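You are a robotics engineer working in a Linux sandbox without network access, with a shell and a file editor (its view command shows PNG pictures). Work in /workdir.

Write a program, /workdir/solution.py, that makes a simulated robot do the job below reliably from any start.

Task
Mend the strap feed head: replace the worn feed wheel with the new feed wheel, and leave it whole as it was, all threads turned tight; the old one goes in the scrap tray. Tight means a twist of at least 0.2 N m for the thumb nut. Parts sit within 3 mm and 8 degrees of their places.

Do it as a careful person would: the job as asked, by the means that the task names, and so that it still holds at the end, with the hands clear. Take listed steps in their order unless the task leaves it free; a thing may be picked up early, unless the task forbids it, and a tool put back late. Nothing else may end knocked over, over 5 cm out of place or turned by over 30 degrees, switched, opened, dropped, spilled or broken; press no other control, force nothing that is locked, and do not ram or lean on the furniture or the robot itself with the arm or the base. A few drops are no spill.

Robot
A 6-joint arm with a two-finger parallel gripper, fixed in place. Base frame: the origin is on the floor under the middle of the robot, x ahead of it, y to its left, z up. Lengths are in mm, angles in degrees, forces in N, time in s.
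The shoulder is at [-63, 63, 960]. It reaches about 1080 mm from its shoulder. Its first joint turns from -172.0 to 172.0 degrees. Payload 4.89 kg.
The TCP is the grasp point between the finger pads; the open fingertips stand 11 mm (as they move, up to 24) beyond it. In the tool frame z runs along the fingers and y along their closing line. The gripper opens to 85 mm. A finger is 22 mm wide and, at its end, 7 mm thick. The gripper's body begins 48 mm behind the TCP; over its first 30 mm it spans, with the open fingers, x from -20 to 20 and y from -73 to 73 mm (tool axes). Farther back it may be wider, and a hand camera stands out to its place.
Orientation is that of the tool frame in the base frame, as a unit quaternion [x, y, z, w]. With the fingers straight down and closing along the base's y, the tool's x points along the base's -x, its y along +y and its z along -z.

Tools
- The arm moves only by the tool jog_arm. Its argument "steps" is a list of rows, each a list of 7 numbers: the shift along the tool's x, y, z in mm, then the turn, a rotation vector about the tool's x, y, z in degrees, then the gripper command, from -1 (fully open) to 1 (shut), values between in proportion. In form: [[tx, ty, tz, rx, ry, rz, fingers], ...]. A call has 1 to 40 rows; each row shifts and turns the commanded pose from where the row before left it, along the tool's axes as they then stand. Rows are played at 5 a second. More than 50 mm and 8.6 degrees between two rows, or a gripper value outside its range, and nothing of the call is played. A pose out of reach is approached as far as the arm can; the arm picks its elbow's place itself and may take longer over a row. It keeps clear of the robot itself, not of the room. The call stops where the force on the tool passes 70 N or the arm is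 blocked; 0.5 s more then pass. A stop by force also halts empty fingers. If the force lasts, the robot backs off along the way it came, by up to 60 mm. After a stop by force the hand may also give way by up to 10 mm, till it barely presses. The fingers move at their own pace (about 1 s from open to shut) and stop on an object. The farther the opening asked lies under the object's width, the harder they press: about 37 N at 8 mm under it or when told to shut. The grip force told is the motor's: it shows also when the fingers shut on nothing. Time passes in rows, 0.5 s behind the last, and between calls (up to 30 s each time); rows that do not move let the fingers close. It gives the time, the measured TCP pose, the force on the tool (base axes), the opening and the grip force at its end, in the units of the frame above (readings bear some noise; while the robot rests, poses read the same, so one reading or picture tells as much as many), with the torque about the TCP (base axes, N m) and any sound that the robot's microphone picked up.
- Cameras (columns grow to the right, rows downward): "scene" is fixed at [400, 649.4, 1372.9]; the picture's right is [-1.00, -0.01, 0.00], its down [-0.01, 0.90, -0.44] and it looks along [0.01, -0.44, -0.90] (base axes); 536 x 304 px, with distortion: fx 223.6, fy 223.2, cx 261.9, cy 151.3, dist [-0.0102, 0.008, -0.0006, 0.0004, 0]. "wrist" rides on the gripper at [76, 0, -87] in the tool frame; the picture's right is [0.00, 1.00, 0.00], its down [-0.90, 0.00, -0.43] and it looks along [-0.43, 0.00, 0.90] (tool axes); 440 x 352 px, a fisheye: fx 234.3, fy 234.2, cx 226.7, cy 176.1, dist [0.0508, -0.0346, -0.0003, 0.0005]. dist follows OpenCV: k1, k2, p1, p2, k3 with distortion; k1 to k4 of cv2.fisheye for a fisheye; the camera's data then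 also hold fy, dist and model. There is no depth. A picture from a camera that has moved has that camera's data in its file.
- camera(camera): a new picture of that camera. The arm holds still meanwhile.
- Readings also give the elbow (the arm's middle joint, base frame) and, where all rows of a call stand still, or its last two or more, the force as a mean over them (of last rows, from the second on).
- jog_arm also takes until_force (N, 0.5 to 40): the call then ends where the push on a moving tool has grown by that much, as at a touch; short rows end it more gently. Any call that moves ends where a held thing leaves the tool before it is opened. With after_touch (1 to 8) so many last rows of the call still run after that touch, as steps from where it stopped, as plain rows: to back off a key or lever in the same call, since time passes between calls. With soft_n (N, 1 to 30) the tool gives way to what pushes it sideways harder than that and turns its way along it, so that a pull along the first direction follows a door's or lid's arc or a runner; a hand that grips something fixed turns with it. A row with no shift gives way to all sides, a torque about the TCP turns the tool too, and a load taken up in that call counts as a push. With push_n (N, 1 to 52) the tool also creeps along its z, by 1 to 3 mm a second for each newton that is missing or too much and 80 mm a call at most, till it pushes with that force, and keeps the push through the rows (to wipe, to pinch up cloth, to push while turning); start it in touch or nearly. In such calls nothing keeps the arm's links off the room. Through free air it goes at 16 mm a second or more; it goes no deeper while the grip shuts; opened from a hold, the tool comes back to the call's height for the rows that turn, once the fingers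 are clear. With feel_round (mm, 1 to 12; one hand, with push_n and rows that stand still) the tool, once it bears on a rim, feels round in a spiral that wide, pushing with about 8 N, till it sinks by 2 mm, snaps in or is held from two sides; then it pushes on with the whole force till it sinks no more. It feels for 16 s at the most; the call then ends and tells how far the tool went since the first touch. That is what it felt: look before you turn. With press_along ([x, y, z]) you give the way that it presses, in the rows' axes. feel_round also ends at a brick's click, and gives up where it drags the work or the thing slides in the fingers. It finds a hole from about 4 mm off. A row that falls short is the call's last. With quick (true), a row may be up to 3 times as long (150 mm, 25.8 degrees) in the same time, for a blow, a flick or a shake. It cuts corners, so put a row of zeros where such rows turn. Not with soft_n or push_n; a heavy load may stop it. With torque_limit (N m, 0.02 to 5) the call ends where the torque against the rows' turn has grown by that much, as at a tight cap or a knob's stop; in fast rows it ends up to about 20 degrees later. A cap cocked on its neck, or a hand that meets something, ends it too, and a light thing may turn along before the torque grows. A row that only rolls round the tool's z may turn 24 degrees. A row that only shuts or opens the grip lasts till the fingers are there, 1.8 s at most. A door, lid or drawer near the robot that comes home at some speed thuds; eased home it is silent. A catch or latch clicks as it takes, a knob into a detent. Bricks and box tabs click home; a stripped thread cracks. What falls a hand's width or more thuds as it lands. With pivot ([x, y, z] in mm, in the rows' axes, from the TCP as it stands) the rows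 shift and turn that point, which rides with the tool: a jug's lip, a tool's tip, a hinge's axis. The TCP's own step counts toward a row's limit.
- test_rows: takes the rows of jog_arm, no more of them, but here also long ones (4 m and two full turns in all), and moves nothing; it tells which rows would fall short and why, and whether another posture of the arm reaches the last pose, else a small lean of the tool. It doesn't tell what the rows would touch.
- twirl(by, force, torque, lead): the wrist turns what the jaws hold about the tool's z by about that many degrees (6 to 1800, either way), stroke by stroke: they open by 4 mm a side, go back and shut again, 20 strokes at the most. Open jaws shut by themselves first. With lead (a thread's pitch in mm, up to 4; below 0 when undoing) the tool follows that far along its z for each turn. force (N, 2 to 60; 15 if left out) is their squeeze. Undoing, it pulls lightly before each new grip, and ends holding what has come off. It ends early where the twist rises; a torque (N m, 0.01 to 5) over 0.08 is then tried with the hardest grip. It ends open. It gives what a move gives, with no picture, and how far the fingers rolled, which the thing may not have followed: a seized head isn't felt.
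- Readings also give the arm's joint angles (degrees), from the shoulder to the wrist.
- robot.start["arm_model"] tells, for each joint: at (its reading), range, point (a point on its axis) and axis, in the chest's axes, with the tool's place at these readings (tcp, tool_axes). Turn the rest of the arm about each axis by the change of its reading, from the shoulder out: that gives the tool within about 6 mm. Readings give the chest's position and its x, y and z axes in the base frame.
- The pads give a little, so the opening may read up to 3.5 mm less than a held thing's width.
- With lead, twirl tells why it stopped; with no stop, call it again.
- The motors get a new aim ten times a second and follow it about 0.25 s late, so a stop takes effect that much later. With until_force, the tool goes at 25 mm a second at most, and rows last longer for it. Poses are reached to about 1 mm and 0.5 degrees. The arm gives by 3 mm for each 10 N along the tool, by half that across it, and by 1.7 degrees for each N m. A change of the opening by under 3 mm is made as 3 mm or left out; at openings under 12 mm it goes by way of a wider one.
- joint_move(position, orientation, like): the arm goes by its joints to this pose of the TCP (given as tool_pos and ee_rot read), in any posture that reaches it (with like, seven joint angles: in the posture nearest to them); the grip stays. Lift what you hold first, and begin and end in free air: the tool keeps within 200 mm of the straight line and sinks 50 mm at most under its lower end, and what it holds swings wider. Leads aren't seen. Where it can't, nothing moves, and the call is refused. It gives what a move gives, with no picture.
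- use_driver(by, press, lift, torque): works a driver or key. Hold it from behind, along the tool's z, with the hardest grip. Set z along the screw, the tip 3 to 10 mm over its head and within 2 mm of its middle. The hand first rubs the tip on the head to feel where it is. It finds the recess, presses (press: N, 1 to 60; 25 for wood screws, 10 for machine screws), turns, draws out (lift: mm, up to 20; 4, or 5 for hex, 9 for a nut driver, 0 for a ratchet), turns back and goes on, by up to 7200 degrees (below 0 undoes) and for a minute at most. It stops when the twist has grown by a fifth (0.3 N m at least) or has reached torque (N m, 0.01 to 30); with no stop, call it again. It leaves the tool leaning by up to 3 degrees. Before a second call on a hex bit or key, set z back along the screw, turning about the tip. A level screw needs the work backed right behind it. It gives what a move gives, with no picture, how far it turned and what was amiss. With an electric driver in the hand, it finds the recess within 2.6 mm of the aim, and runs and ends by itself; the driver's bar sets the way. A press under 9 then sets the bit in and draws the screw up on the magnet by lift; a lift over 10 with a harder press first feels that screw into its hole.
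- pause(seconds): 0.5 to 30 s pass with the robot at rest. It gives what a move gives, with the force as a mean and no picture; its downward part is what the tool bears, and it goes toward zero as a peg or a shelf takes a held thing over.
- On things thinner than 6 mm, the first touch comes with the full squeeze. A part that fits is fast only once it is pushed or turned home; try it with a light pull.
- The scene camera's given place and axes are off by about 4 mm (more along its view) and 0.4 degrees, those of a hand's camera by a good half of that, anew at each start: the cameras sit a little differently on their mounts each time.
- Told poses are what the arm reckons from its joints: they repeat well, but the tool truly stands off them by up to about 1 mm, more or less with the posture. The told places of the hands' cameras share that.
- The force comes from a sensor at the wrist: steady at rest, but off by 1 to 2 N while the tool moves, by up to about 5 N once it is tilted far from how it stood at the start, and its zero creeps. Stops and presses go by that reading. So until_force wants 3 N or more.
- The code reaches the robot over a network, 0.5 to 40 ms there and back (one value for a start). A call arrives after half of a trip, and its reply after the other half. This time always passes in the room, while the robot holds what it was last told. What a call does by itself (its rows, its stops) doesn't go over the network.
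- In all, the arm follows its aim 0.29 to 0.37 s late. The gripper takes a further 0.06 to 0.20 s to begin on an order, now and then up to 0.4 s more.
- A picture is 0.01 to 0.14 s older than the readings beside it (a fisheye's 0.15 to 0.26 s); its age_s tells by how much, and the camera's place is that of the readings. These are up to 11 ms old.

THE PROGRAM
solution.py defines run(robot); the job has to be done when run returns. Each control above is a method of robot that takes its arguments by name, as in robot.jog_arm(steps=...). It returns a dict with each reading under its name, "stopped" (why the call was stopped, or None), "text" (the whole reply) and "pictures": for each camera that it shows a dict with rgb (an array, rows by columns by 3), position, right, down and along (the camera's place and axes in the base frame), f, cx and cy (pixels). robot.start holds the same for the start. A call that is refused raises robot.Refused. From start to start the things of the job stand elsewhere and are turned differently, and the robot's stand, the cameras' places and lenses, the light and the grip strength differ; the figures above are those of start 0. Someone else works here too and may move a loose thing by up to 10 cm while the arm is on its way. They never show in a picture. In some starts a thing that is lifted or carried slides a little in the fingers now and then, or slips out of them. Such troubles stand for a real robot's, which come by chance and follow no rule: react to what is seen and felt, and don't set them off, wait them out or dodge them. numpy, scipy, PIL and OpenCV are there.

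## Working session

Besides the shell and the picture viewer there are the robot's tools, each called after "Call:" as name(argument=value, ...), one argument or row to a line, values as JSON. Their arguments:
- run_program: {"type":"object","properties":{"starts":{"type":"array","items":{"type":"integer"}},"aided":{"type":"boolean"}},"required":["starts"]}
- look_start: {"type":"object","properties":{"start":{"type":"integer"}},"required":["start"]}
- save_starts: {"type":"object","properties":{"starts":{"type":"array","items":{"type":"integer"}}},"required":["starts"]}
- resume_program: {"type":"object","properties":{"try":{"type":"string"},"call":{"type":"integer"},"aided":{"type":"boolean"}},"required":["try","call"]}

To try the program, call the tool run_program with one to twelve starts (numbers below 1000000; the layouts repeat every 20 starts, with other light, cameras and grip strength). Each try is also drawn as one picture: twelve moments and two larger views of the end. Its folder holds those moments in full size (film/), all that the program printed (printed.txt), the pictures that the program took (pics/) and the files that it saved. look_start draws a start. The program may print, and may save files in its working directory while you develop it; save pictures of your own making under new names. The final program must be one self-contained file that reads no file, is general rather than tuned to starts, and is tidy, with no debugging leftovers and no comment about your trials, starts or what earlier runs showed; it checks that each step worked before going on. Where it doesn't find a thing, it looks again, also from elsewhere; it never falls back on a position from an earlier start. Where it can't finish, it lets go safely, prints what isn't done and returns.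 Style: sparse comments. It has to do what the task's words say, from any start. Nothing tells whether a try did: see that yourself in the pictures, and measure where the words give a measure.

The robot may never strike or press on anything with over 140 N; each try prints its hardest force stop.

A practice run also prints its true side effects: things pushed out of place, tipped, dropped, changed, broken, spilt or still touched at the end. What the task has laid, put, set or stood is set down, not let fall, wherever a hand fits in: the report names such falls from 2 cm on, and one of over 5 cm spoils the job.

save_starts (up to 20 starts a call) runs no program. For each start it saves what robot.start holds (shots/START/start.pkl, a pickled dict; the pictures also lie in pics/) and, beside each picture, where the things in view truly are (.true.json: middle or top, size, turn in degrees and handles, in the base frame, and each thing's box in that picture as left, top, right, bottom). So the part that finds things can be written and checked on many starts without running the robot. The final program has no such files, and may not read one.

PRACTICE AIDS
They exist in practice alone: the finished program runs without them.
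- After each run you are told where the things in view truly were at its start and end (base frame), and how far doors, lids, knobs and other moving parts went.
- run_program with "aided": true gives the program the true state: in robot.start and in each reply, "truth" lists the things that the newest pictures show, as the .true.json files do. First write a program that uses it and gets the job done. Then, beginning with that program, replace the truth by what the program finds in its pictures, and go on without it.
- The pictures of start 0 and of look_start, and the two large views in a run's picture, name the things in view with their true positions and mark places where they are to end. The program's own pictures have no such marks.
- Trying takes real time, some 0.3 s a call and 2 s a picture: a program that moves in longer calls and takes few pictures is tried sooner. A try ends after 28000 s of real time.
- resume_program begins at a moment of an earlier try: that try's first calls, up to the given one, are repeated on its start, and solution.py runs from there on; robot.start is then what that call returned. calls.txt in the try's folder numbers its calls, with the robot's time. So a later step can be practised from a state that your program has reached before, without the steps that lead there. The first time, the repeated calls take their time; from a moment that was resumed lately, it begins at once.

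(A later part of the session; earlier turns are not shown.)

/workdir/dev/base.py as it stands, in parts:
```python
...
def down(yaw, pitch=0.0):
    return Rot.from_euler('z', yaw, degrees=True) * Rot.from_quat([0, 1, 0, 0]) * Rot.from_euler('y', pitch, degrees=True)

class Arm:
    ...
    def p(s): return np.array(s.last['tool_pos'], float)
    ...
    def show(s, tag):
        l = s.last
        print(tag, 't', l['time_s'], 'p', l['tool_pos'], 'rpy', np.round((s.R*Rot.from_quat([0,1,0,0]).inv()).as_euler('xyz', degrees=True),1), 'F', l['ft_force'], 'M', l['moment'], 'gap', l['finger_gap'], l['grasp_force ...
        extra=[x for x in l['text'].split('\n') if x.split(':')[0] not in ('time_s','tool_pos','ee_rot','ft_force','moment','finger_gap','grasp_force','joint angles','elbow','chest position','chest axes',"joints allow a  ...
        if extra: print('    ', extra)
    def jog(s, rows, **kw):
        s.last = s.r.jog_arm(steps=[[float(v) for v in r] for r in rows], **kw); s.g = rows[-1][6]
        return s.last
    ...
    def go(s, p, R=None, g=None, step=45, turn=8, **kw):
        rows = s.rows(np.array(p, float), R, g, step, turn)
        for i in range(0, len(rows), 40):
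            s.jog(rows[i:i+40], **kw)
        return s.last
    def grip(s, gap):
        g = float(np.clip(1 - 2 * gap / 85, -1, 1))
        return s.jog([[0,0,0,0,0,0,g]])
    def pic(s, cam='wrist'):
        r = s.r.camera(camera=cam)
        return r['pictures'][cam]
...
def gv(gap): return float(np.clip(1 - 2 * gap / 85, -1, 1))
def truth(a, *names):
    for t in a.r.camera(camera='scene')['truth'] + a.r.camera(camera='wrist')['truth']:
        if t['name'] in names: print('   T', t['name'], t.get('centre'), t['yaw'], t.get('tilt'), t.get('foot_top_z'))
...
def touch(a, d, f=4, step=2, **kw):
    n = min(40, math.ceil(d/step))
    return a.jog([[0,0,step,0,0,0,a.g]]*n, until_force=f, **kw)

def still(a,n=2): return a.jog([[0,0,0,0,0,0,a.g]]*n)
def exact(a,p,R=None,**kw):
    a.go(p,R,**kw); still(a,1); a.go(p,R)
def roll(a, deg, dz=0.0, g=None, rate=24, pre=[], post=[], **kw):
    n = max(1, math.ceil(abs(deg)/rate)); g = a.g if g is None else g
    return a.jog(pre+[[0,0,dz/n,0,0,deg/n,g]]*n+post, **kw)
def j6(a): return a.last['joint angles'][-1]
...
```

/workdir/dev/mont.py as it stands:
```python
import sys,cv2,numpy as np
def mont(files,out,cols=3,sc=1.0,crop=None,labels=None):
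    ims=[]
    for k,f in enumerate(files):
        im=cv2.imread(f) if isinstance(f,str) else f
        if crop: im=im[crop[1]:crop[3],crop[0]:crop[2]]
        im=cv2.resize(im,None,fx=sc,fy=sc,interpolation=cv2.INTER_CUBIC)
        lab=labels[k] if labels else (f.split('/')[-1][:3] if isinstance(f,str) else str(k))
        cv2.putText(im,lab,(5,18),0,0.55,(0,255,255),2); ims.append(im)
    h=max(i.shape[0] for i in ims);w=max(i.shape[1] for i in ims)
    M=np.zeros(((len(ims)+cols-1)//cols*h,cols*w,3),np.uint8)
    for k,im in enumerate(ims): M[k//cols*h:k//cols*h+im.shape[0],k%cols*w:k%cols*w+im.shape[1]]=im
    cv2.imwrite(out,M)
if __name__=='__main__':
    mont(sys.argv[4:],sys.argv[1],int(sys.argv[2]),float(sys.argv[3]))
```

```bash
cd /workdir; d=$(ls -d runs/*/ | tail -1); cat ${d}printed.txt | grep -v "mean force"; ls ${d}pics/*wrist.png | xargs -n1 basename | xargs; tail -1 ${d}calls.txt
```

```text
put t 259.0 p [420.5, 279.7, 766.3] rpy [-0.1 -0.1  0.1] F [0.1, 0.3, 0.4] M [-0.01, -0.01, 0.02] gap 26.0 45.4 j 20.6 stop stopped in row 10: the force on the tool changed by as much as was asked; the commanded po
wheel t 269.4 p [628.5, 150.8, 786.7] rpy [-0.1 -0.1  0. ] F [-0.6, 0.2, 0.2] M [-0.03, -0.1, -0.01] gap 72.0 0.0 j 1.7 stop 
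grip t 271.6 p [628.6, 150.3, 787.0] rpy [-0.1 -0.1  0. ] F [-0.1, 0.5, 0.3] M [-0.08, 0.01, 0.0] gap 56.0 44.7 j 1.7 stop 
pull t 272.4 p [629.0, 149.9, 790.9] rpy [-0.1  0.   0. ] F [-1.8, -0.5, -2.4] M [0.0, 0.0, 0.0] gap 56.0 44.9 j 1.6 stop 
pull t 273.3 p [628.9, 149.8, 796.0] rpy [-0.1 -0.1  0. ] F [-1.3, -0.2, -2.2] M [0.0, 0.0, 0.0] gap 56.0 44.6 j 1.6 stop 
pull t 274.2 p [628.8, 149.7, 800.7] rpy [-0.1 -0.1  0. ] F [-0.2, -0.3, -2.4] M [0.04, -0.02, -0.02] gap 56.0 44.7 j 1.6 stop 
pull t 275.0 p [628.8, 149.9, 805.9] rpy [-0.1  0.   0. ] F [-0.2, 0.2, -2.3] M [0.0, -0.02, -0.03] gap 56.0 44.5 j 1.6 stop 
pull t 275.9 p [628.9, 150.2, 811.4] rpy [-0.1 -0.1  0. ] F [-0.3, 0.2, -2.0] M [-0.03, -0.03, -0.01] gap 56.0 44.4 j 1.6 stop 
pull t 276.8 p [628.7, 149.8, 816.2] rpy [-0.1  0.   0. ] F [0.1, 0.3, -2.0] M [-0.02, 0.0, 0.0] gap 56.0 44.6 j 1.6 stop 
pull t 277.6 p [628.8, 149.9, 821.3] rpy [-0.1 -0.1  0. ] F [0.0, 0.4, -2.3] M [-0.07, 0.02, 0.0] gap 56.0 44.6 j 1.6 stop 
   T worn feed wheel [630.0, 150.0, 857.0] -90.0 0 [846.0, 867.0]
   T worn feed wheel [630.0, 150.0, 857.0] -90.0 0 [846.0, 867.0]
put t 285.1 p [636.6, -104.2, 767.8] rpy [-0.2 -0.1  9.1] F [0.2, -0.3, 0.3] M [0.0, 0.02, -0.01] gap 56.0 45.2 j -32.5 stop stopped in row 12: the force on the tool changed by as much as was asked; the commanded po
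   T worn feed wheel [637.0, -104.0, 754.0] -81.0 0 [744.0, 764.0]
   T worn feed wheel [637.0, -104.0, 754.0] -81.0 0 [744.0, 764.0]
   T feed wheel [458.0, 351.0, 750.0] 122.0 0 [740.0, 760.0]
   T feed wheel [458.0, 351.0, 750.0] 122.0 0 [740.0, 760.0]
216_wrist.png 221_wrist.png 225_wrist.png 229_wrist.png 231_wrist.png 235_wrist.png 237_wrist.png 246_wrist.png 248_wrist.png 250_wrist.png 254_wrist.png 257_wrist.png 260_wrist.png 264_wrist.png 267_wrist.png 270_wrist.png 273_wrist.png 276_wrist.png 281_wrist.png 286_wrist.png 289_wrist.png 291_wrist.png
252 318.2 s camera
```

```bash
cd /workdir; d=runs/008_start3/pics; python3 dev/mont.py dev/a.png 3 1.4 $d/{229,237,248,254,257,264,276,281,289}_wrist.png; python3 - <<'EOF'
import sys; sys.path.insert(0,'dev')
from mont import *
d='runs/008_start3/pics/'
def c(n,x,y,r=45): 
    im=cv2.imread(d+f'{n}_wrist.png'); return im[max(0,y-r):y+r,x-r:x+r]
mont([c(229,228,75),c(264,228,70),c(267,228,70),c(270,228,130),c(273,228,185),c(276,228,170),c(289,228,70),c(248,228,220)],'dev/b.png',4,5)
EOF
```

```text
(no output)
```

View /workdir/dev/a.png

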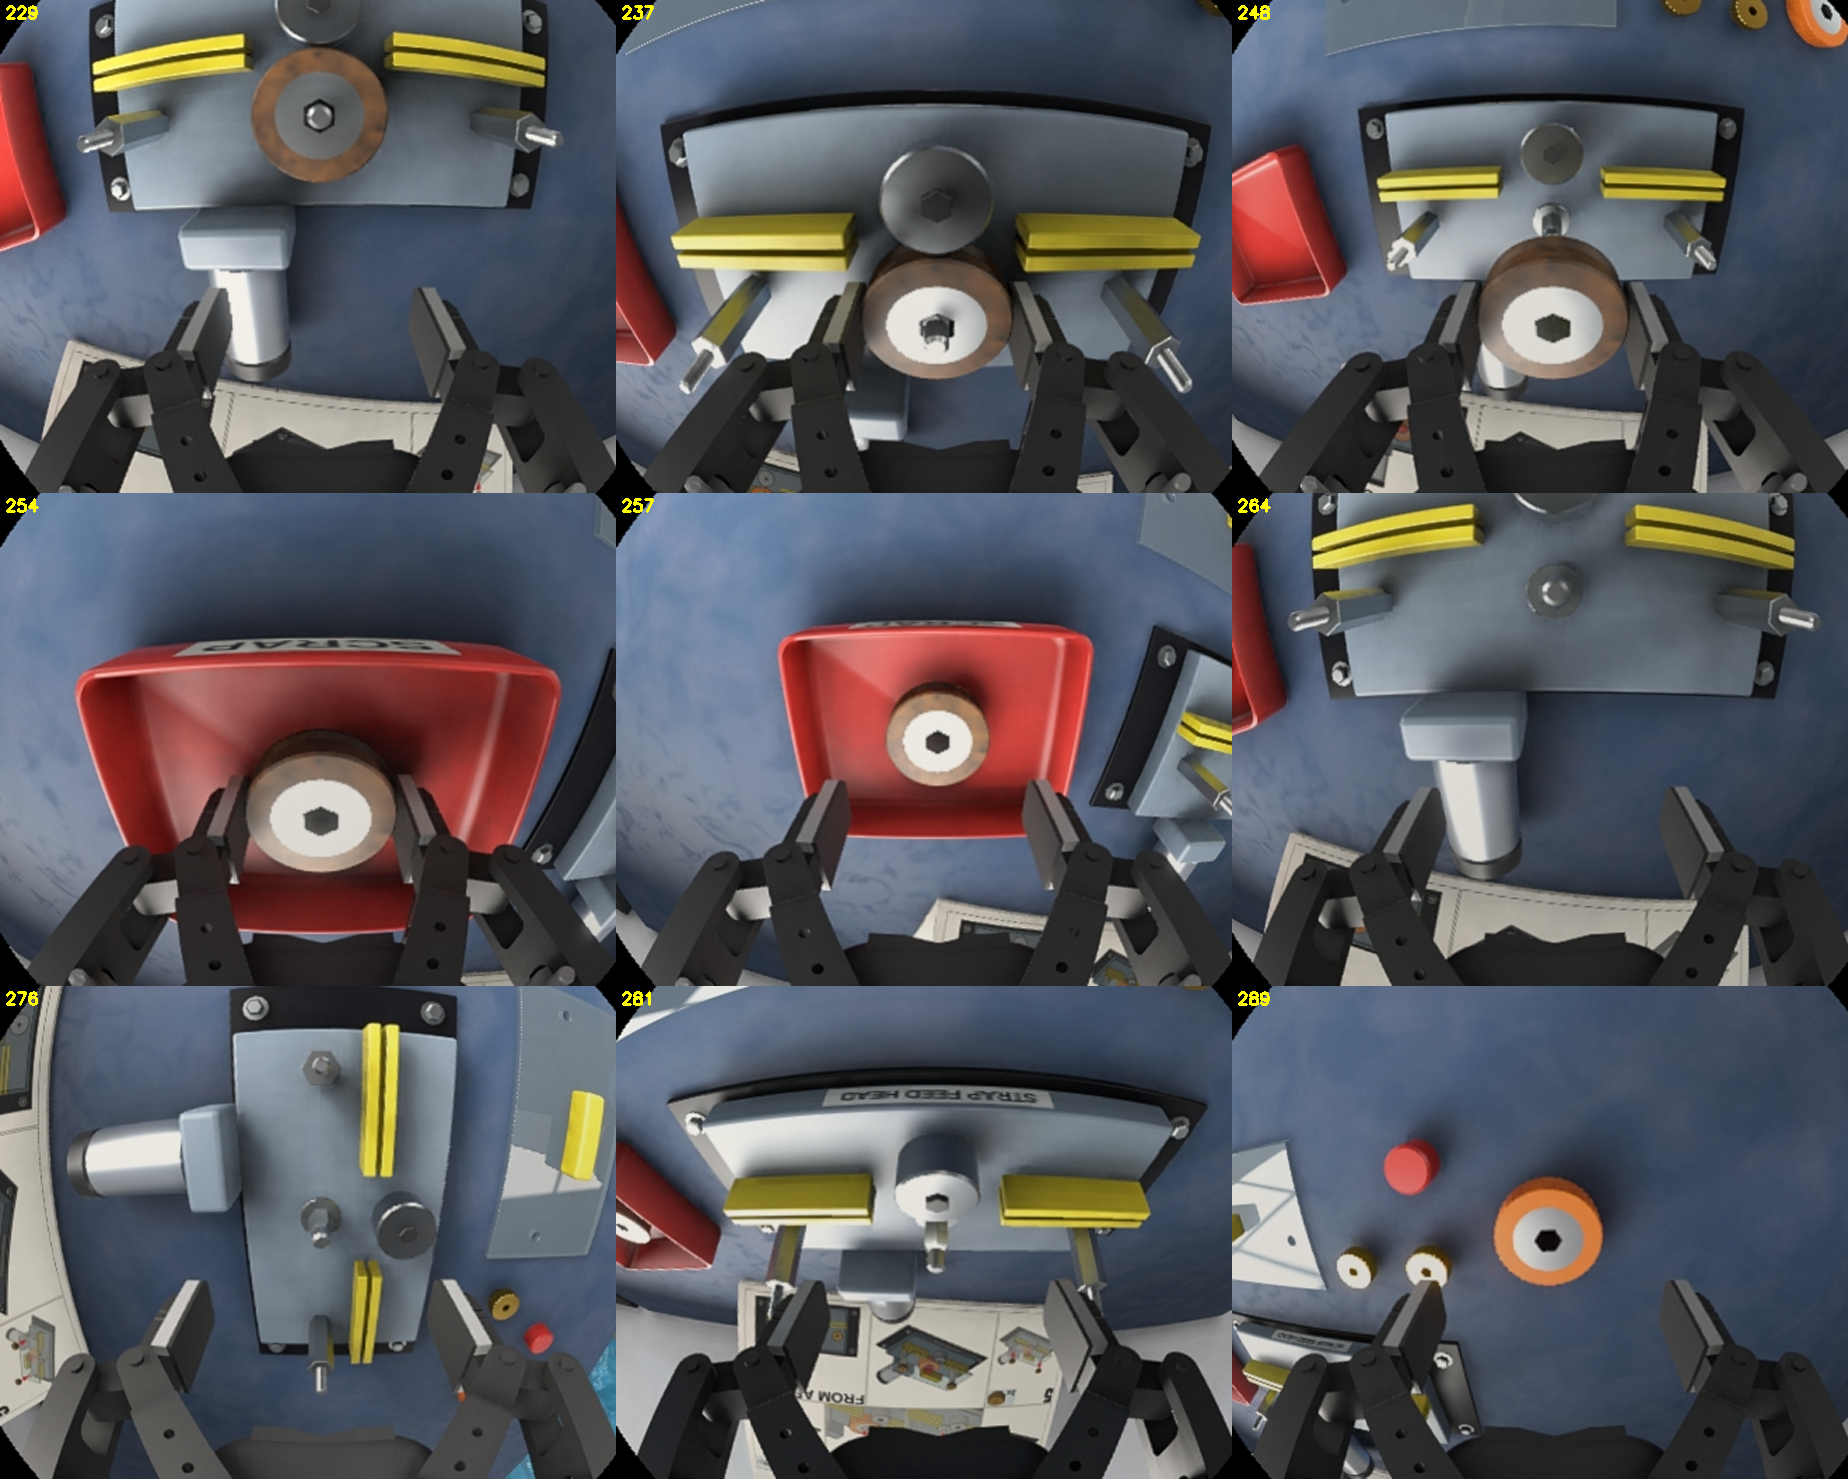

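View /workdir/dev/b.png

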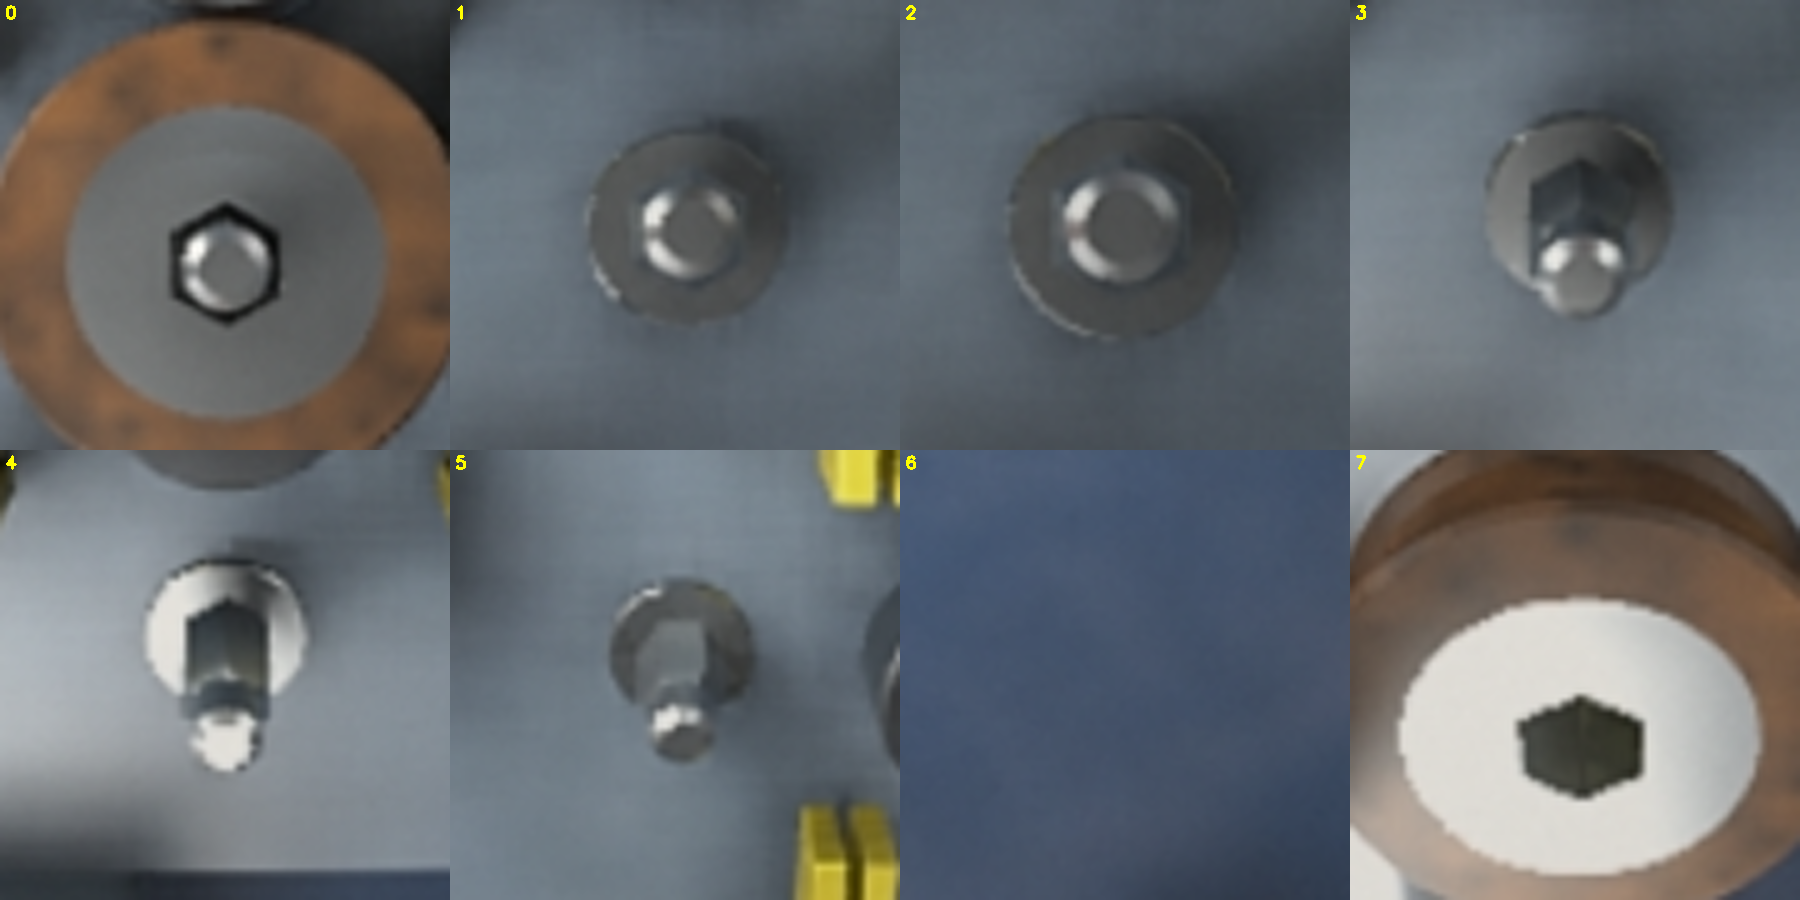

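```bash
cd /workdir; cat >> dev/base.py <<'EOF'
def pick(a,xy,z,gap,yaw):
    a.go([*xy,a.p[2]],down(yaw),g=gv(gap)); exact(a,[*xy,z],down(yaw)); a.grip(0); a.show('picked'); a.go([*xy,880]); a.pic()
EOF
cat > dev/e7.py <<'EOF'
def run(robot):
    a = Arm(robot); a.g=-1
    pick(a,(458,351),762,72,-28)
    a.go([629,150,880],down(0)); exact(a,[629,150,823],down(0)); a.pic(); truth(a,'feed wheel')
    touch(a,45,6,2); a.show('wheel down'); a.pic(); truth(a,'feed wheel')
    a.jog([[0,0,0,0,0,0,1]]*5,push_n=15); a.show('wheel push')
    a.grip(72); a.go([629,150,880]); truth(a,'feed wheel')
    pick(a,(420,280),766,40,0)
    a.go([629,150,880],down(0)); exact(a,[629,150,826],down(0)); a.pic(); truth(a,'shaft cap')
    touch(a,25,4,1); a.show('cap touch'); a.pic(); truth(a,'shaft cap')
    for i in range(8):
        a.jog([[0,0,1,0,0,0,1]]); a.show('cap push')
    a.jog([[0,0,-8,0,0,0,1]]); a.show('relax')
    a.grip(40); a.go([629,150,880]); truth(a,'shaft cap')
    pick(a,(451,90),767,36,90)
    a.go([615,150,880],down(90)); exact(a,[615,150,852],down(90)); a.pic(); truth(a,'guard')
    touch(a,30,5,1); a.show('guard touch'); a.pic(); truth(a,'guard')
    a.grip(36); a.go([615,150,880]); truth(a,'guard')
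    pick(a,(481,230),766,40,0)
    a.go([629,232,880],down(0)); roll(a,-160-j6(a)); R=down((a.R*Rot.from_quat([0,1,0,0]).inv()).as_euler('xyz', degrees=True)[2])
    exact(a,[629,232,850],R); a.pic(); truth(a,'thumb nut')
    touch(a,20,4,1); a.show('nut touch'); a.pic(); truth(a,'thumb nut')
EOF
cat dev/base.py dev/e7.py > solution.py
```

```text
(no output)
```

Call:
resume_program(
  try="runs/008_start3",
  call=252,
  aided=true,
)

```text
start 3: the program ran to its end; ended at 405 s after 95 calls; force stops 0; side effects: none; picture: runs/009_start3/film.png
truly, at the start (base frame, mm): feed wheel middle [458.0, 351.0, 750.0], turned 122.0 degrees; guard middle [615.0, 150.0, 816.0], turned -90.0 degrees; shaft cap middle [629.0, 150.0, 791.0], turned -90.0 degrees; thumb nut middle [629.0, 232.0, 817.0], turned -90.0 degrees; thumb nut middle [629.0, 68.0, 817.0], turned -90.0 degrees; worn feed wheel middle [629.0, 150.0, 773.0], turned -90.0 degrees; scrap tray top [636.0, -105.0, 744.0], turned -81.0 degrees; scrap tray middle [636.0, -105.0, 757.0], turned -81.0 degrees; leaflet middle [932.0, 111.0, 873.0], turned -101.0 degrees
truly, at the end (base frame, mm): feed wheel middle [629.0, 150.0, 773.0], turned 150.0 degrees; guard middle [613.0, 150.0, 814.0], turned -90.0 degrees; shaft cap middle [629.0, 150.0, 791.0], turned -89.0 degrees; thumb nut middle [426.0, 253.0, 748.0], turned 106.0 degrees; thumb nut middle [480.0, 281.0, 748.0], turned -164.0 degrees; worn feed wheel middle [637.0, -104.0, 754.0], turned -81.0 degrees; scrap tray top [636.0, -105.0, 744.0], turned -81.0 degrees; leaflet middle [932.0, 111.0, 873.0], turned -101.0 degrees; scrap tray middle [636.0, -105.0, 757.0], turned -81.0 degrees
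149.7, 810.4] rpy [-0.1 -0.1  0.2] F [-1.3, 0.2, 9.8] M [-0.02, 0.04, 0.02] gap 26.0 45.3 j 1.4 stop 
cap push t 361.4 p [629.4, 150.0, 809.6] rpy [-0.1  0.   0.2] F [-2.1, 0.0, 11.2] M [0.03, 0.06, 0.02] gap 26.0 45.3 j 1.4 stop 
     ['heard: snap']
cap push t 362.3 p [629.4, 150.0, 809.6] rpy [-0.1  0.   0.2] F [-2.5, 0.0, 13.0] M [0.01, 0.11, 0.02] gap 26.0 45.7 j 1.4 stop 
cap push t 363.2 p [629.4, 150.0, 809.6] rpy [-0.1  0.   0.2] F [-3.0, -0.1, 15.5] M [0.03, 0.14, 0.01] gap 26.0 45.9 j 1.4 stop 
cap push t 364.0 p [629.4, 150.0, 809.6] rpy [-0.1 -0.1  0.2] F [-3.8, -0.1, 18.0] M [0.02, 0.13, 0.02] gap 26.0 45.9 j 1.4 stop 
relax t 364.9 p [629.4, 150.0, 809.6] rpy [-0.1  0.   0.2] F [0.9, 0.2, -1.6] M [0.01, -0.01, 0.02] gap 26.0 45.8 j 1.4 stop 
   T shaft cap [629.0, 150.0, 791.0] -89.0 0 [783.0, 800.0]
   T shaft cap [629.0, 150.0, 791.0] -89.0 0 [783.0, 800.0]
picked t 374.8 p [451.2, 89.7, 768.9] rpy [-0.1  0.2 90. ] F [0.4, 0.2, 8.4] M [0.0, 0.28, -0.02] gap 18.0 46.0 j -96.5 stop 
     ['mean force: [-0.76, 0.05, 7.8]']
   T guard [616.0, 150.0, 835.0] -90.0 0 [822.0, 848.0]
   T guard [616.0, 150.0, 835.0] -90.0 0 [822.0, 848.0]
guard touch t 385.2 p [614.7, 149.7, 833.2] rpy [ 0.   0.2 90. ] F [-0.1, 0.2, -0.1] M [-0.06, -0.03, -0.01] gap 18.0 45.7 j -88.3 stop stopped in row 23: the force on the tool changed by as much as was asked; the commanded po
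   T guard [616.0, 150.0, 816.0] -90.0 0 [804.0, 829.0]
   T guard [616.0, 150.0, 816.0] -90.0 0 [804.0, 829.0]
   T guard [613.0, 150.0, 814.0] -90.0 17 [786.0, 842.0]
   T guard [613.0, 150.0, 814.0] -90.0 17 [786.0, 842.0]
picked t 395.4 p [481.4, 230.0, 765.6] rpy [-0.3  0.1  0.1] F [-0.3, 0.3, -0.3] M [-0.03, -0.05, -0.01] gap 0.0 34.5 j 12.5 stop 
     ['mean force: [-0.46, 0.22, -0.24]']
   T thumb nut [426.0, 253.0, 748.0] 106.0 0 [740.0, 756.0]
   T thumb nut [480.0, 281.0, 748.0] -164.0 0 [740.0, 756.0]
   T thumb nut [426.0, 253.0, 748.0] 106.0 0 [740.0, 756.0]
   T thumb nut [480.0, 281.0, 748.0] -164.0 0 [740.0, 756.0]
nut touch t 405.1 p [628.7, 231.8, 846.0] rpy [ -0.1  -0.4 169.4] F [0.0, 0.3, 0.1] M [-0.03, -0.05, -0.01] gap 0.0 34.3 j -159.9 stop stopped in row 8: the force on the tool changed by as much as was asked; the commanded pos
   T thumb nut [426.0, 253.0, 748.0] 106.0 0 [740.0, 756.0]
   T thumb nut [480.0, 281.0, 748.0] -164.0 0 [740.0, 756.0]
   T thumb nut [426.0, 253.0, 748.0] 106.0 0 [740.0, 756.0]
   T thumb nut [480.0, 281.0, 748.0] -164.0 0 [740.0, 756.0]
```

```bash
cd /workdir; d=$(ls -d runs/*/ | tail -1); cat ${d}printed.txt | grep -v "mean force" | uniq; ls ${d}pics/*wrist.png | xargs -n1 basename | xargs; tail -1 ${d}calls.txt
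```

```text
picked t 324.6 p [458.4, 351.3, 761.9] rpy [ -0.1  -0.1 -28.1] F [0.0, -0.3, 0.2] M [0.01, 0.03, -0.01] gap 56.0 44.5 j 55.0 stop 
   T feed wheel [629.0, 150.0, 811.0] 150.0 0 [801.0, 821.0]
wheel down t 335.6 p [629.3, 149.9, 784.9] rpy [-0.1 -0.1  0.3] F [-0.1, 0.0, 0.4] M [0.03, 0.0, 0.01] gap 56.0 44.3 j 1.3 stop stopped in row 22: the force on the tool changed by as much as was asked; the commanded po
   T feed wheel [629.0, 150.0, 773.0] 150.0 0 [763.0, 783.0]
wheel push t 337.3 p [629.3, 149.9, 784.8] rpy [-0.1 -0.2  0.3] F [-3.5, -0.2, 12.7] M [0.02, 0.08, 0.0] gap 56.0 44.0 j 1.4 stop 
   T feed wheel [629.0, 150.0, 773.0] 150.0 0 [763.0, 783.0]
picked t 346.9 p [420.7, 279.9, 766.4] rpy [ 0.1  0.3 -0.3] F [-0.5, 0.0, 0.0] M [0.0, -0.08, 0.01] gap 26.0 45.6 j 20.9 stop 
   T shaft cap [628.0, 151.0, 808.0] -89.0 1 [800.0, 817.0]
cap touch t 357.1 p [629.4, 149.7, 810.8] rpy [-0.1  0.   0.2] F [-0.1, 0.0, 0.6] M [0.01, 0.0, 0.02] gap 26.0 45.7 j 1.4 stop stopped in row 18: the force on the tool changed by as much as was asked; the commanded po
   T shaft cap [629.0, 150.0, 793.0] -89.0 1 [784.0, 801.0]
cap push t 358.0 p [629.4, 149.7, 810.7] rpy [-0.1  0.   0.2] F [-0.2, 0.3, 2.9] M [-0.03, -0.01, 0.02] gap 26.0 45.5 j 1.4 stop 
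cap push t 358.8 p [629.5, 149.7, 810.6] rpy [-0.1  0.   0.2] F [-1.0, 0.3, 5.6] M [-0.04, -0.03, 0.02] gap 26.0 45.5 j 1.4 stop 
cap push t 359.7 p [629.6, 149.7, 810.5] rpy [-0.1 -0.1  0.2] F [-0.9, -0.1, 7.7] M [0.01, 0.03, 0.01] gap 26.0 46.0 j 1.4 stop 
cap push t 360.6 p [629.8, 149.7, 810.4] rpy [-0.1 -0.1  0.2] F [-1.3, 0.2, 9.8] M [-0.02, 0.04, 0.02] gap 26.0 45.3 j 1.4 stop 
cap push t 361.4 p [629.4, 150.0, 809.6] rpy [-0.1  0.   0.2] F [-2.1, 0.0, 11.2] M [0.03, 0.06, 0.02] gap 26.0 45.3 j 1.4 stop 
     ['heard: snap']
cap push t 362.3 p [629.4, 150.0, 809.6] rpy [-0.1  0.   0.2] F [-2.5, 0.0, 13.0] M [0.01, 0.11, 0.02] gap 26.0 45.7 j 1.4 stop 
cap push t 363.2 p [629.4, 150.0, 809.6] rpy [-0.1  0.   0.2] F [-3.0, -0.1, 15.5] M [0.03, 0.14, 0.01] gap 26.0 45.9 j 1.4 stop 
cap push t 364.0 p [629.4, 150.0, 809.6] rpy [-0.1 -0.1  0.2] F [-3.8, -0.1, 18.0] M [0.02, 0.13, 0.02] gap 26.0 45.9 j 1.4 stop 
relax t 364.9 p [629.4, 150.0, 809.6] rpy [-0.1  0.   0.2] F [0.9, 0.2, -1.6] M [0.01, -0.01, 0.02] gap 26.0 45.8 j 1.4 stop 
   T shaft cap [629.0, 150.0, 791.0] -89.0 0 [783.0, 800.0]
picked t 374.8 p [451.2, 89.7, 768.9] rpy [-0.1  0.2 90. ] F [0.4, 0.2, 8.4] M [0.0, 0.28, -0.02] gap 18.0 46.0 j -96.5 stop 
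   T guard [616.0, 150.0, 835.0] -90.0 0 [822.0, 848.0]
guard touch t 385.2 p [614.7, 149.7, 833.2] rpy [ 0.   0.2 90. ] F [-0.1, 0.2, -0.1] M [-0.06, -0.03, -0.01] gap 18.0 45.7 j -88.3 stop stopped in row 23: the force on the tool changed by as much as was asked; the commanded po
   T guard [616.0, 150.0, 816.0] -90.0 0 [804.0, 829.0]
   T guard [613.0, 150.0, 814.0] -90.0 17 [786.0, 842.0]
picked t 395.4 p [481.4, 230.0, 765.6] rpy [-0.3  0.1  0.1] F [-0.3, 0.3, -0.3] M [-0.03, -0.05, -0.01] gap 0.0 34.5 j 12.5 stop 
   T thumb nut [426.0, 253.0, 748.0] 106.0 0 [740.0, 756.0]
   T thumb nut [480.0, 281.0, 748.0] -164.0 0 [740.0, 756.0]
   T thumb nut [426.0, 253.0, 748.0] 106.0 0 [740.0, 756.0]
   T thumb nut [480.0, 281.0, 748.0] -164.0 0 [740.0, 756.0]
nut touch t 405.1 p [628.7, 231.8, 846.0] rpy [ -0.1  -0.4 169.4] F [0.0, 0.3, 0.1] M [-0.03, -0.05, -0.01] gap 0.0 34.3 j -159.9 stop stopped in row 8: the force on the tool changed by as much as was asked; the commanded pos
   T thumb nut [426.0, 253.0, 748.0] 106.0 0 [740.0, 756.0]
   T thumb nut [480.0, 281.0, 748.0] -164.0 0 [740.0, 756.0]
   T thumb nut [426.0, 253.0, 748.0] 106.0 0 [740.0, 756.0]
   T thumb nut [480.0, 281.0, 748.0] -164.0 0 [740.0, 756.0]
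294_wrist.png 301_wrist.png 307_wrist.png 309_wrist.png 311_wrist.png 313_wrist.png 318_wrist.png 325_wrist.png 330_wrist.png 332_wrist.png 334_wrist.png 336_wrist.png 349_wrist.png 356_wrist.png 361_wrist.png 363_wrist.png 365_wrist.png 367_wrist.png 371_wrist.png 378_wrist.png 384_wrist.png 386_wrist.png 388_wrist.png 390_wrist.png
347 405.2 s camera
```

```bash
cd /workdir; d=runs/009_start3/pics; python3 dev/mont.py dev/a.png 3 1.4 $d/{301,309,330,349,356,361,367,371,378}_wrist.png
```

```text
(no output)
```

View /workdir/dev/a.png

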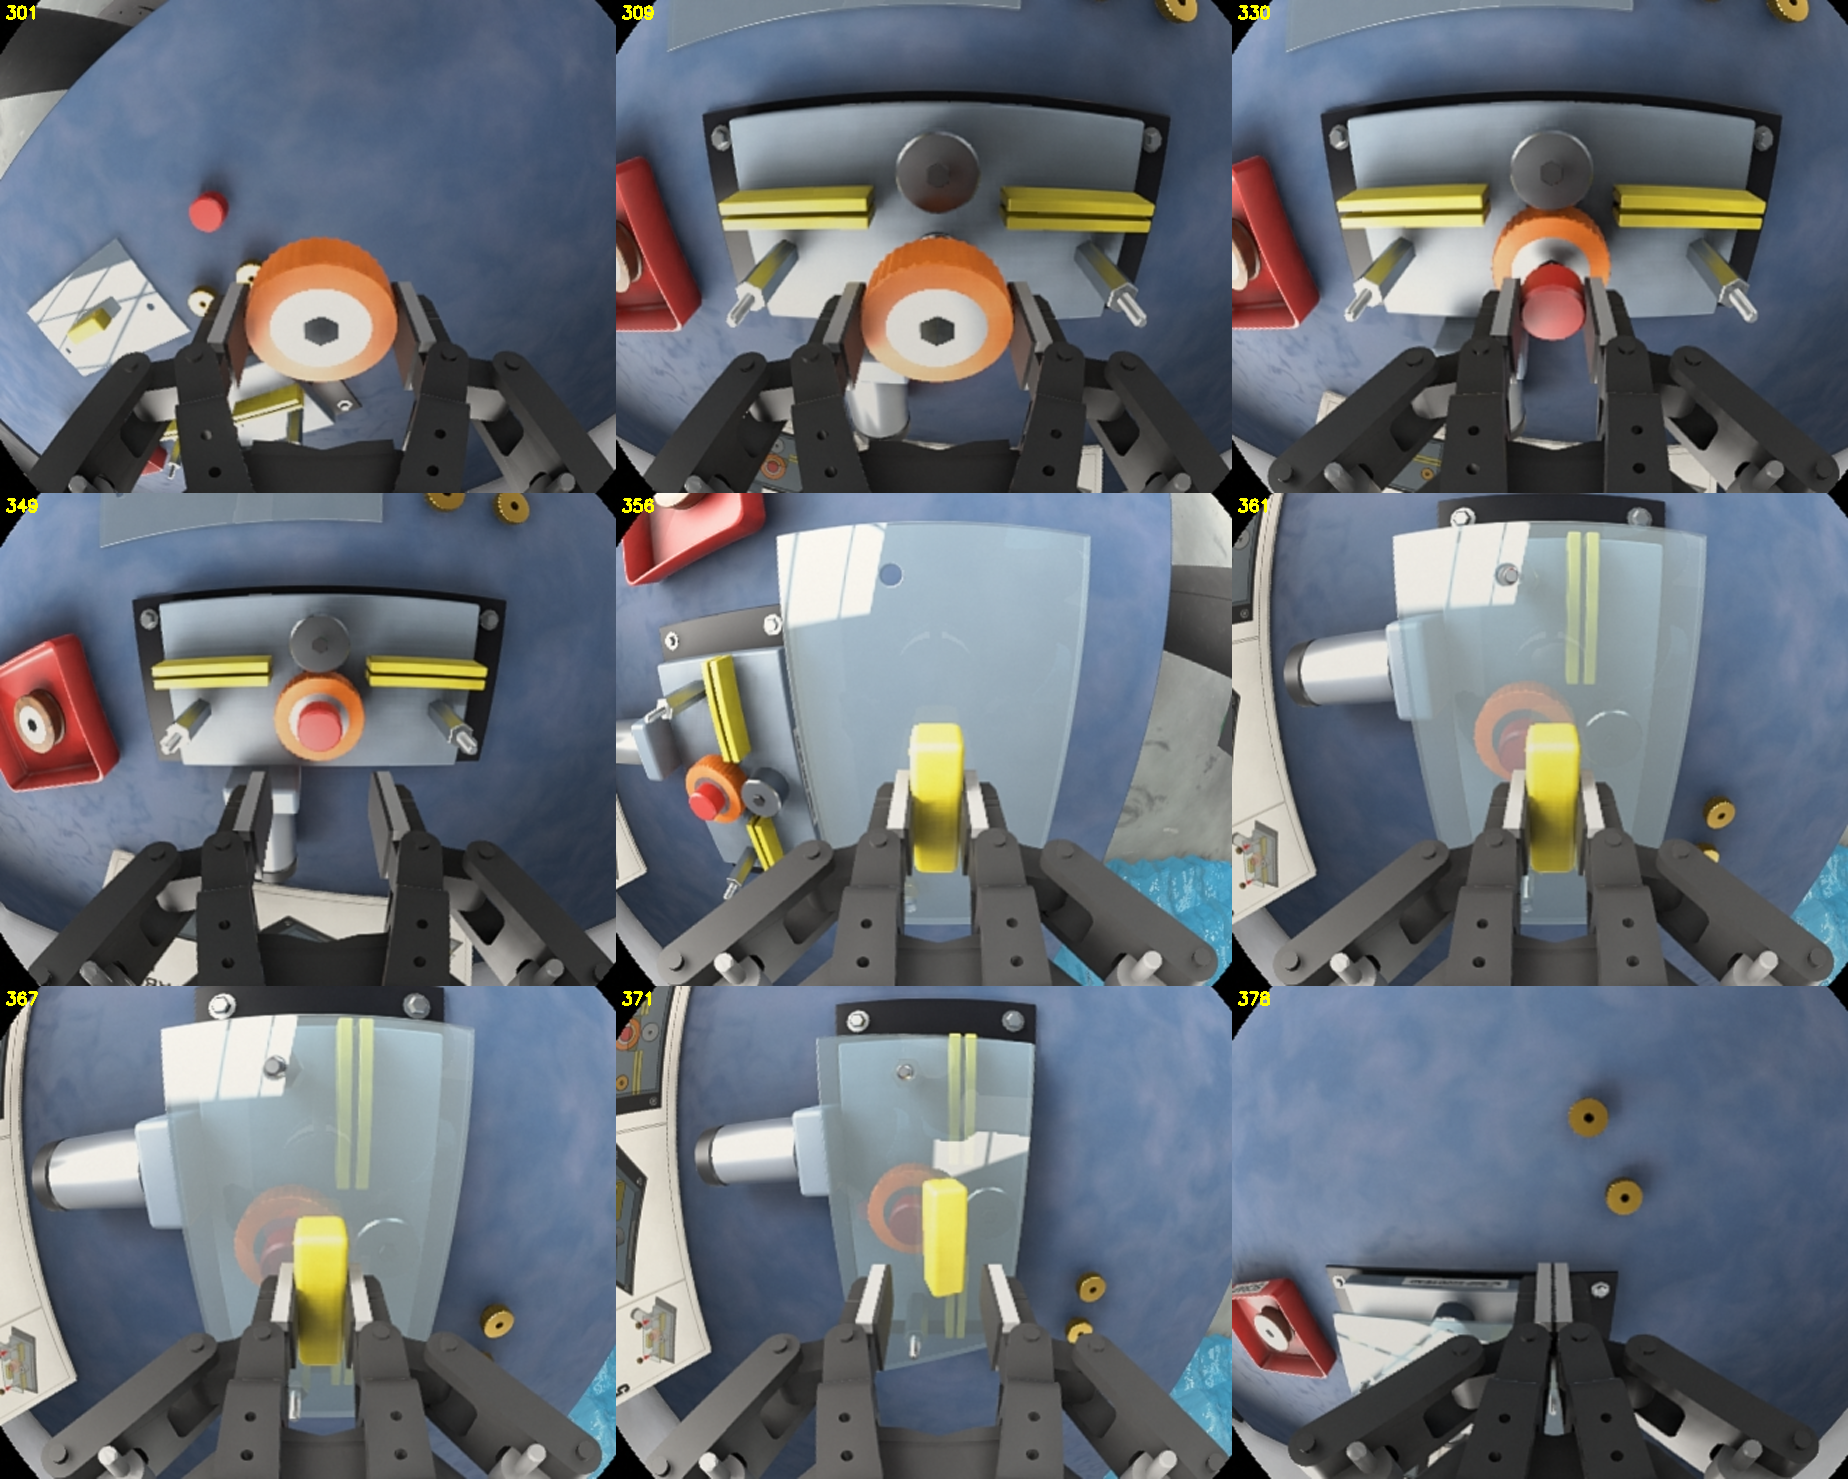

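```bash
cd /workdir; awk '$2>384' runs/009_start3/calls.txt | head -14; cat >> dev/base.py <<'EOF'
def yawof(a): return (a.R*Rot.from_quat([0,1,0,0]).inv()).as_euler('xyz', degrees=True)[2]
EOF
cat > dev/e8.py <<'EOF'
def run(robot):
    a = Arm(robot); a.g=gv(36)
    pick(a,(480,281),768,40,0)
    a.go([629,232,880],down(0)); roll(a,-160-j6(a)); R=down(yawof(a))
    exact(a,[629,232,852],R); a.pic(); truth(a,'thumb nut','guard')
    touch(a,20,4,1); a.show('nut touch'); a.pic(); truth(a,'thumb nut','guard')
    a.jog([[0,0,1.5,0,0,0,1]]); a.show('press')
    for k in range(10):
        roll(a,320,320/360,torque_limit=0.12); a.show('stroke %d'%k)
        for t in a.r.camera(camera='wrist')['truth']:
            if t['name'] in ('thumb nut','guard') and t['centre'][0]>600: print('   T', t['name'], t.get('centre'), t['yaw'], t.get('tilt'), t.get('foot_top_z'))
        if a.last['stopped']: break
        if k==0:
            a.jog([[0,0,-3.5,0,0,0,1],[0,0,0,0,0,0,1],[0,0,0,0,0,0,1]]); a.show('pull')
            a.jog([[0,0,2,0,0,0,1]])
        a.grip(34); roll(a,-160-j6(a)); a.grip(0)
    still(a,3); a.show('still')
    for k in range(8):
        if abs(a.last['moment'][2])>0.45: break
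        a.jog([[0,0,0,0,0,2,1],[0,0,0,0,0,0,1],[0,0,0,0,0,0,1]]); a.show('tight')
    truth(a,'thumb nut','guard')
    a.grip(38); a.go([629,232,880])
EOF
cat dev/base.py dev/e8.py > solution.py
```

```text
321 385.2 s jog_arm
322 385.2 s camera
323 385.2 s camera
324 385.3 s camera
325 386.5 s jog_arm
326 387.6 s jog_arm
327 387.6 s camera
328 387.6 s camera
329 390.7 s jog_arm
330 392.0 s jog_arm
331 392.8 s jog_arm
332 393.7 s jog_arm
333 395.4 s jog_arm
334 396.6 s jog_arm
```

Call:
resume_program(
  try="runs/009_start3",
  call=328,
  aided=true,
)

```text
start 3: the program ran to its end; ended at 473 s after 62 calls; force stops 1, the hardest at 70 N; side effects: feed nut1 on the floor; picture: runs/010_start3/film.png
truly, at the start (base frame, mm): feed wheel middle [458.0, 351.0, 750.0], turned 122.0 degrees; guard middle [615.0, 150.0, 816.0], turned -90.0 degrees; shaft cap middle [629.0, 150.0, 791.0], turned -90.0 degrees; thumb nut middle [629.0, 232.0, 817.0], turned -90.0 degrees; thumb nut middle [629.0, 68.0, 817.0], turned -90.0 degrees; worn feed wheel middle [629.0, 150.0, 773.0], turned -90.0 degrees; scrap tray top [636.0, -105.0, 744.0], turned -81.0 degrees; scrap tray middle [636.0, -105.0, 757.0], turned -81.0 degrees; leaflet middle [932.0, 111.0, 873.0], turned -101.0 degrees
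truly, at the end (base frame, mm): feed wheel middle [629.0, 150.0, 773.0], turned 150.0 degrees; guard middle [613.0, 150.0, 814.0], turned -90.0 degrees; shaft cap middle [629.0, 150.0, 791.0], turned -89.0 degrees; thumb nut middle [481.0, 230.0, 748.0], turned -178.0 degrees; leaflet middle [932.0, 111.0, 873.0], turned -101.0 degrees; scrap tray middle [636.0, -105.0, 757.0], turned -81.0 degrees
0.0 17 [786.0, 842.0]
stroke 5 t 458.9 p [628.4, 231.9, 845.9] rpy [ -0.1  -0.  137.4] F [-0.2, 0.2, 0.7] M [-0.02, 0.03, 0.0] gap 0.0 37.3 j -127.8 stop stopped in row 3: the held thing left the tool; the commanded pose is now the measured one
     ['stops so far: 1, the hardest at 70 N']
   T guard [613.0, 150.0, 814.0] -90.0 17 [786.0, 842.0]
still t 460.2 p [628.7, 231.9, 845.9] rpy [ -0.1  -0.  138.1] F [-0.6, 0.1, 0.0] M [0.01, -0.09, 0.0] gap 0.0 36.8 j -128.5 stop 
     ['mean force: [-0.68, 0.21, 0.14]', 'stops so far: 1, the hardest at 70 N']
tight t 461.5 p [628.6, 231.9, 845.9] rpy [ -0.1  -0.  135.8] F [-0.7, 0.4, 0.1] M [-0.06, -0.11, 0.0] gap 0.0 37.1 j -126.4 stop 
     ['mean force: [-0.5, 0.24, -0.04]', 'stops so far: 1, the hardest at 70 N']
tight t 462.7 p [628.6, 231.9, 845.9] rpy [ -0.1  -0.  134.1] F [0.0, 0.1, -0.1] M [0.01, 0.0, 0.01] gap 0.0 36.7 j -124.6 stop 
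     ['mean force: [-0.18, 0.31, -0.28]', 'stops so far: 1, the hardest at 70 N']
tight t 464.0 p [628.6, 231.9, 845.9] rpy [ -0.1  -0.  132.1] F [-0.2, 0.4, -0.4] M [-0.05, -0.01, 0.0] gap 0.0 36.8 j -122.6 stop 
     ['mean force: [-0.25, 0.31, -0.2]', 'stops so far: 1, the hardest at 70 N']
tight t 465.3 p [628.5, 231.9, 845.9] rpy [ -0.1  -0.  129.9] F [-0.4, 0.3, -0.3] M [-0.06, -0.06, 0.0] gap 0.0 36.6 j -120.4 stop 
     ['mean force: [-0.43, 0.15, -0.38]', 'stops so far: 1, the hardest at 70 N']
tight t 466.5 p [628.5, 231.9, 845.9] rpy [ -0.1  -0.1 127.9] F [-0.5, 0.2, -0.6] M [-0.02, -0.08, 0.0] gap 0.0 36.7 j -118.3 stop 
     ['mean force: [-0.23, 0.16, -0.64]', 'stops so far: 1, the hardest at 70 N']
tight t 467.8 p [628.5, 232.0, 845.9] rpy [ -0.1  -0.1 126.1] F [-0.2, 0.2, -0.6] M [-0.04, -0.01, 0.0] gap 0.0 37.1 j -116.6 stop 
     ['mean force: [-0.42, 0.4, -0.48]', 'stops so far: 1, the hardest at 70 N']
tight t 469.1 p [628.5, 232.0, 845.9] rpy [ -0.2   0.  124.1] F [-0.3, 0.4, -0.6] M [-0.05, -0.05, 0.02] gap 0.0 36.9 j -114.4 stop 
     ['mean force: [-0.37, 0.31, -0.49]', 'stops so far: 1, the hardest at 70 N']
tight t 470.3 p [628.5, 232.0, 845.9] rpy [ -0.1  -0.1 122.1] F [0.0, 0.5, -0.4] M [-0.07, -0.02, 0.02] gap 0.0 36.7 j -112.5 stop 
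     ['mean force: [-0.15, 0.4, -0.46]', 'stops so far: 1, the hardest at 70 N']
   T guard [613.0, 150.0, 814.0] -90.0 17 [786.0, 842.0]
   T thumb nut [481.0, 230.0, 748.0] -178.0 0 [740.0, 756.0]
   T guard [613.0, 150.0, 814.0] -90.0 17 [786.0, 842.0]
   T thumb nut [481.0, 230.0, 748.0] -178.0 0 [740.0, 756.0]
```

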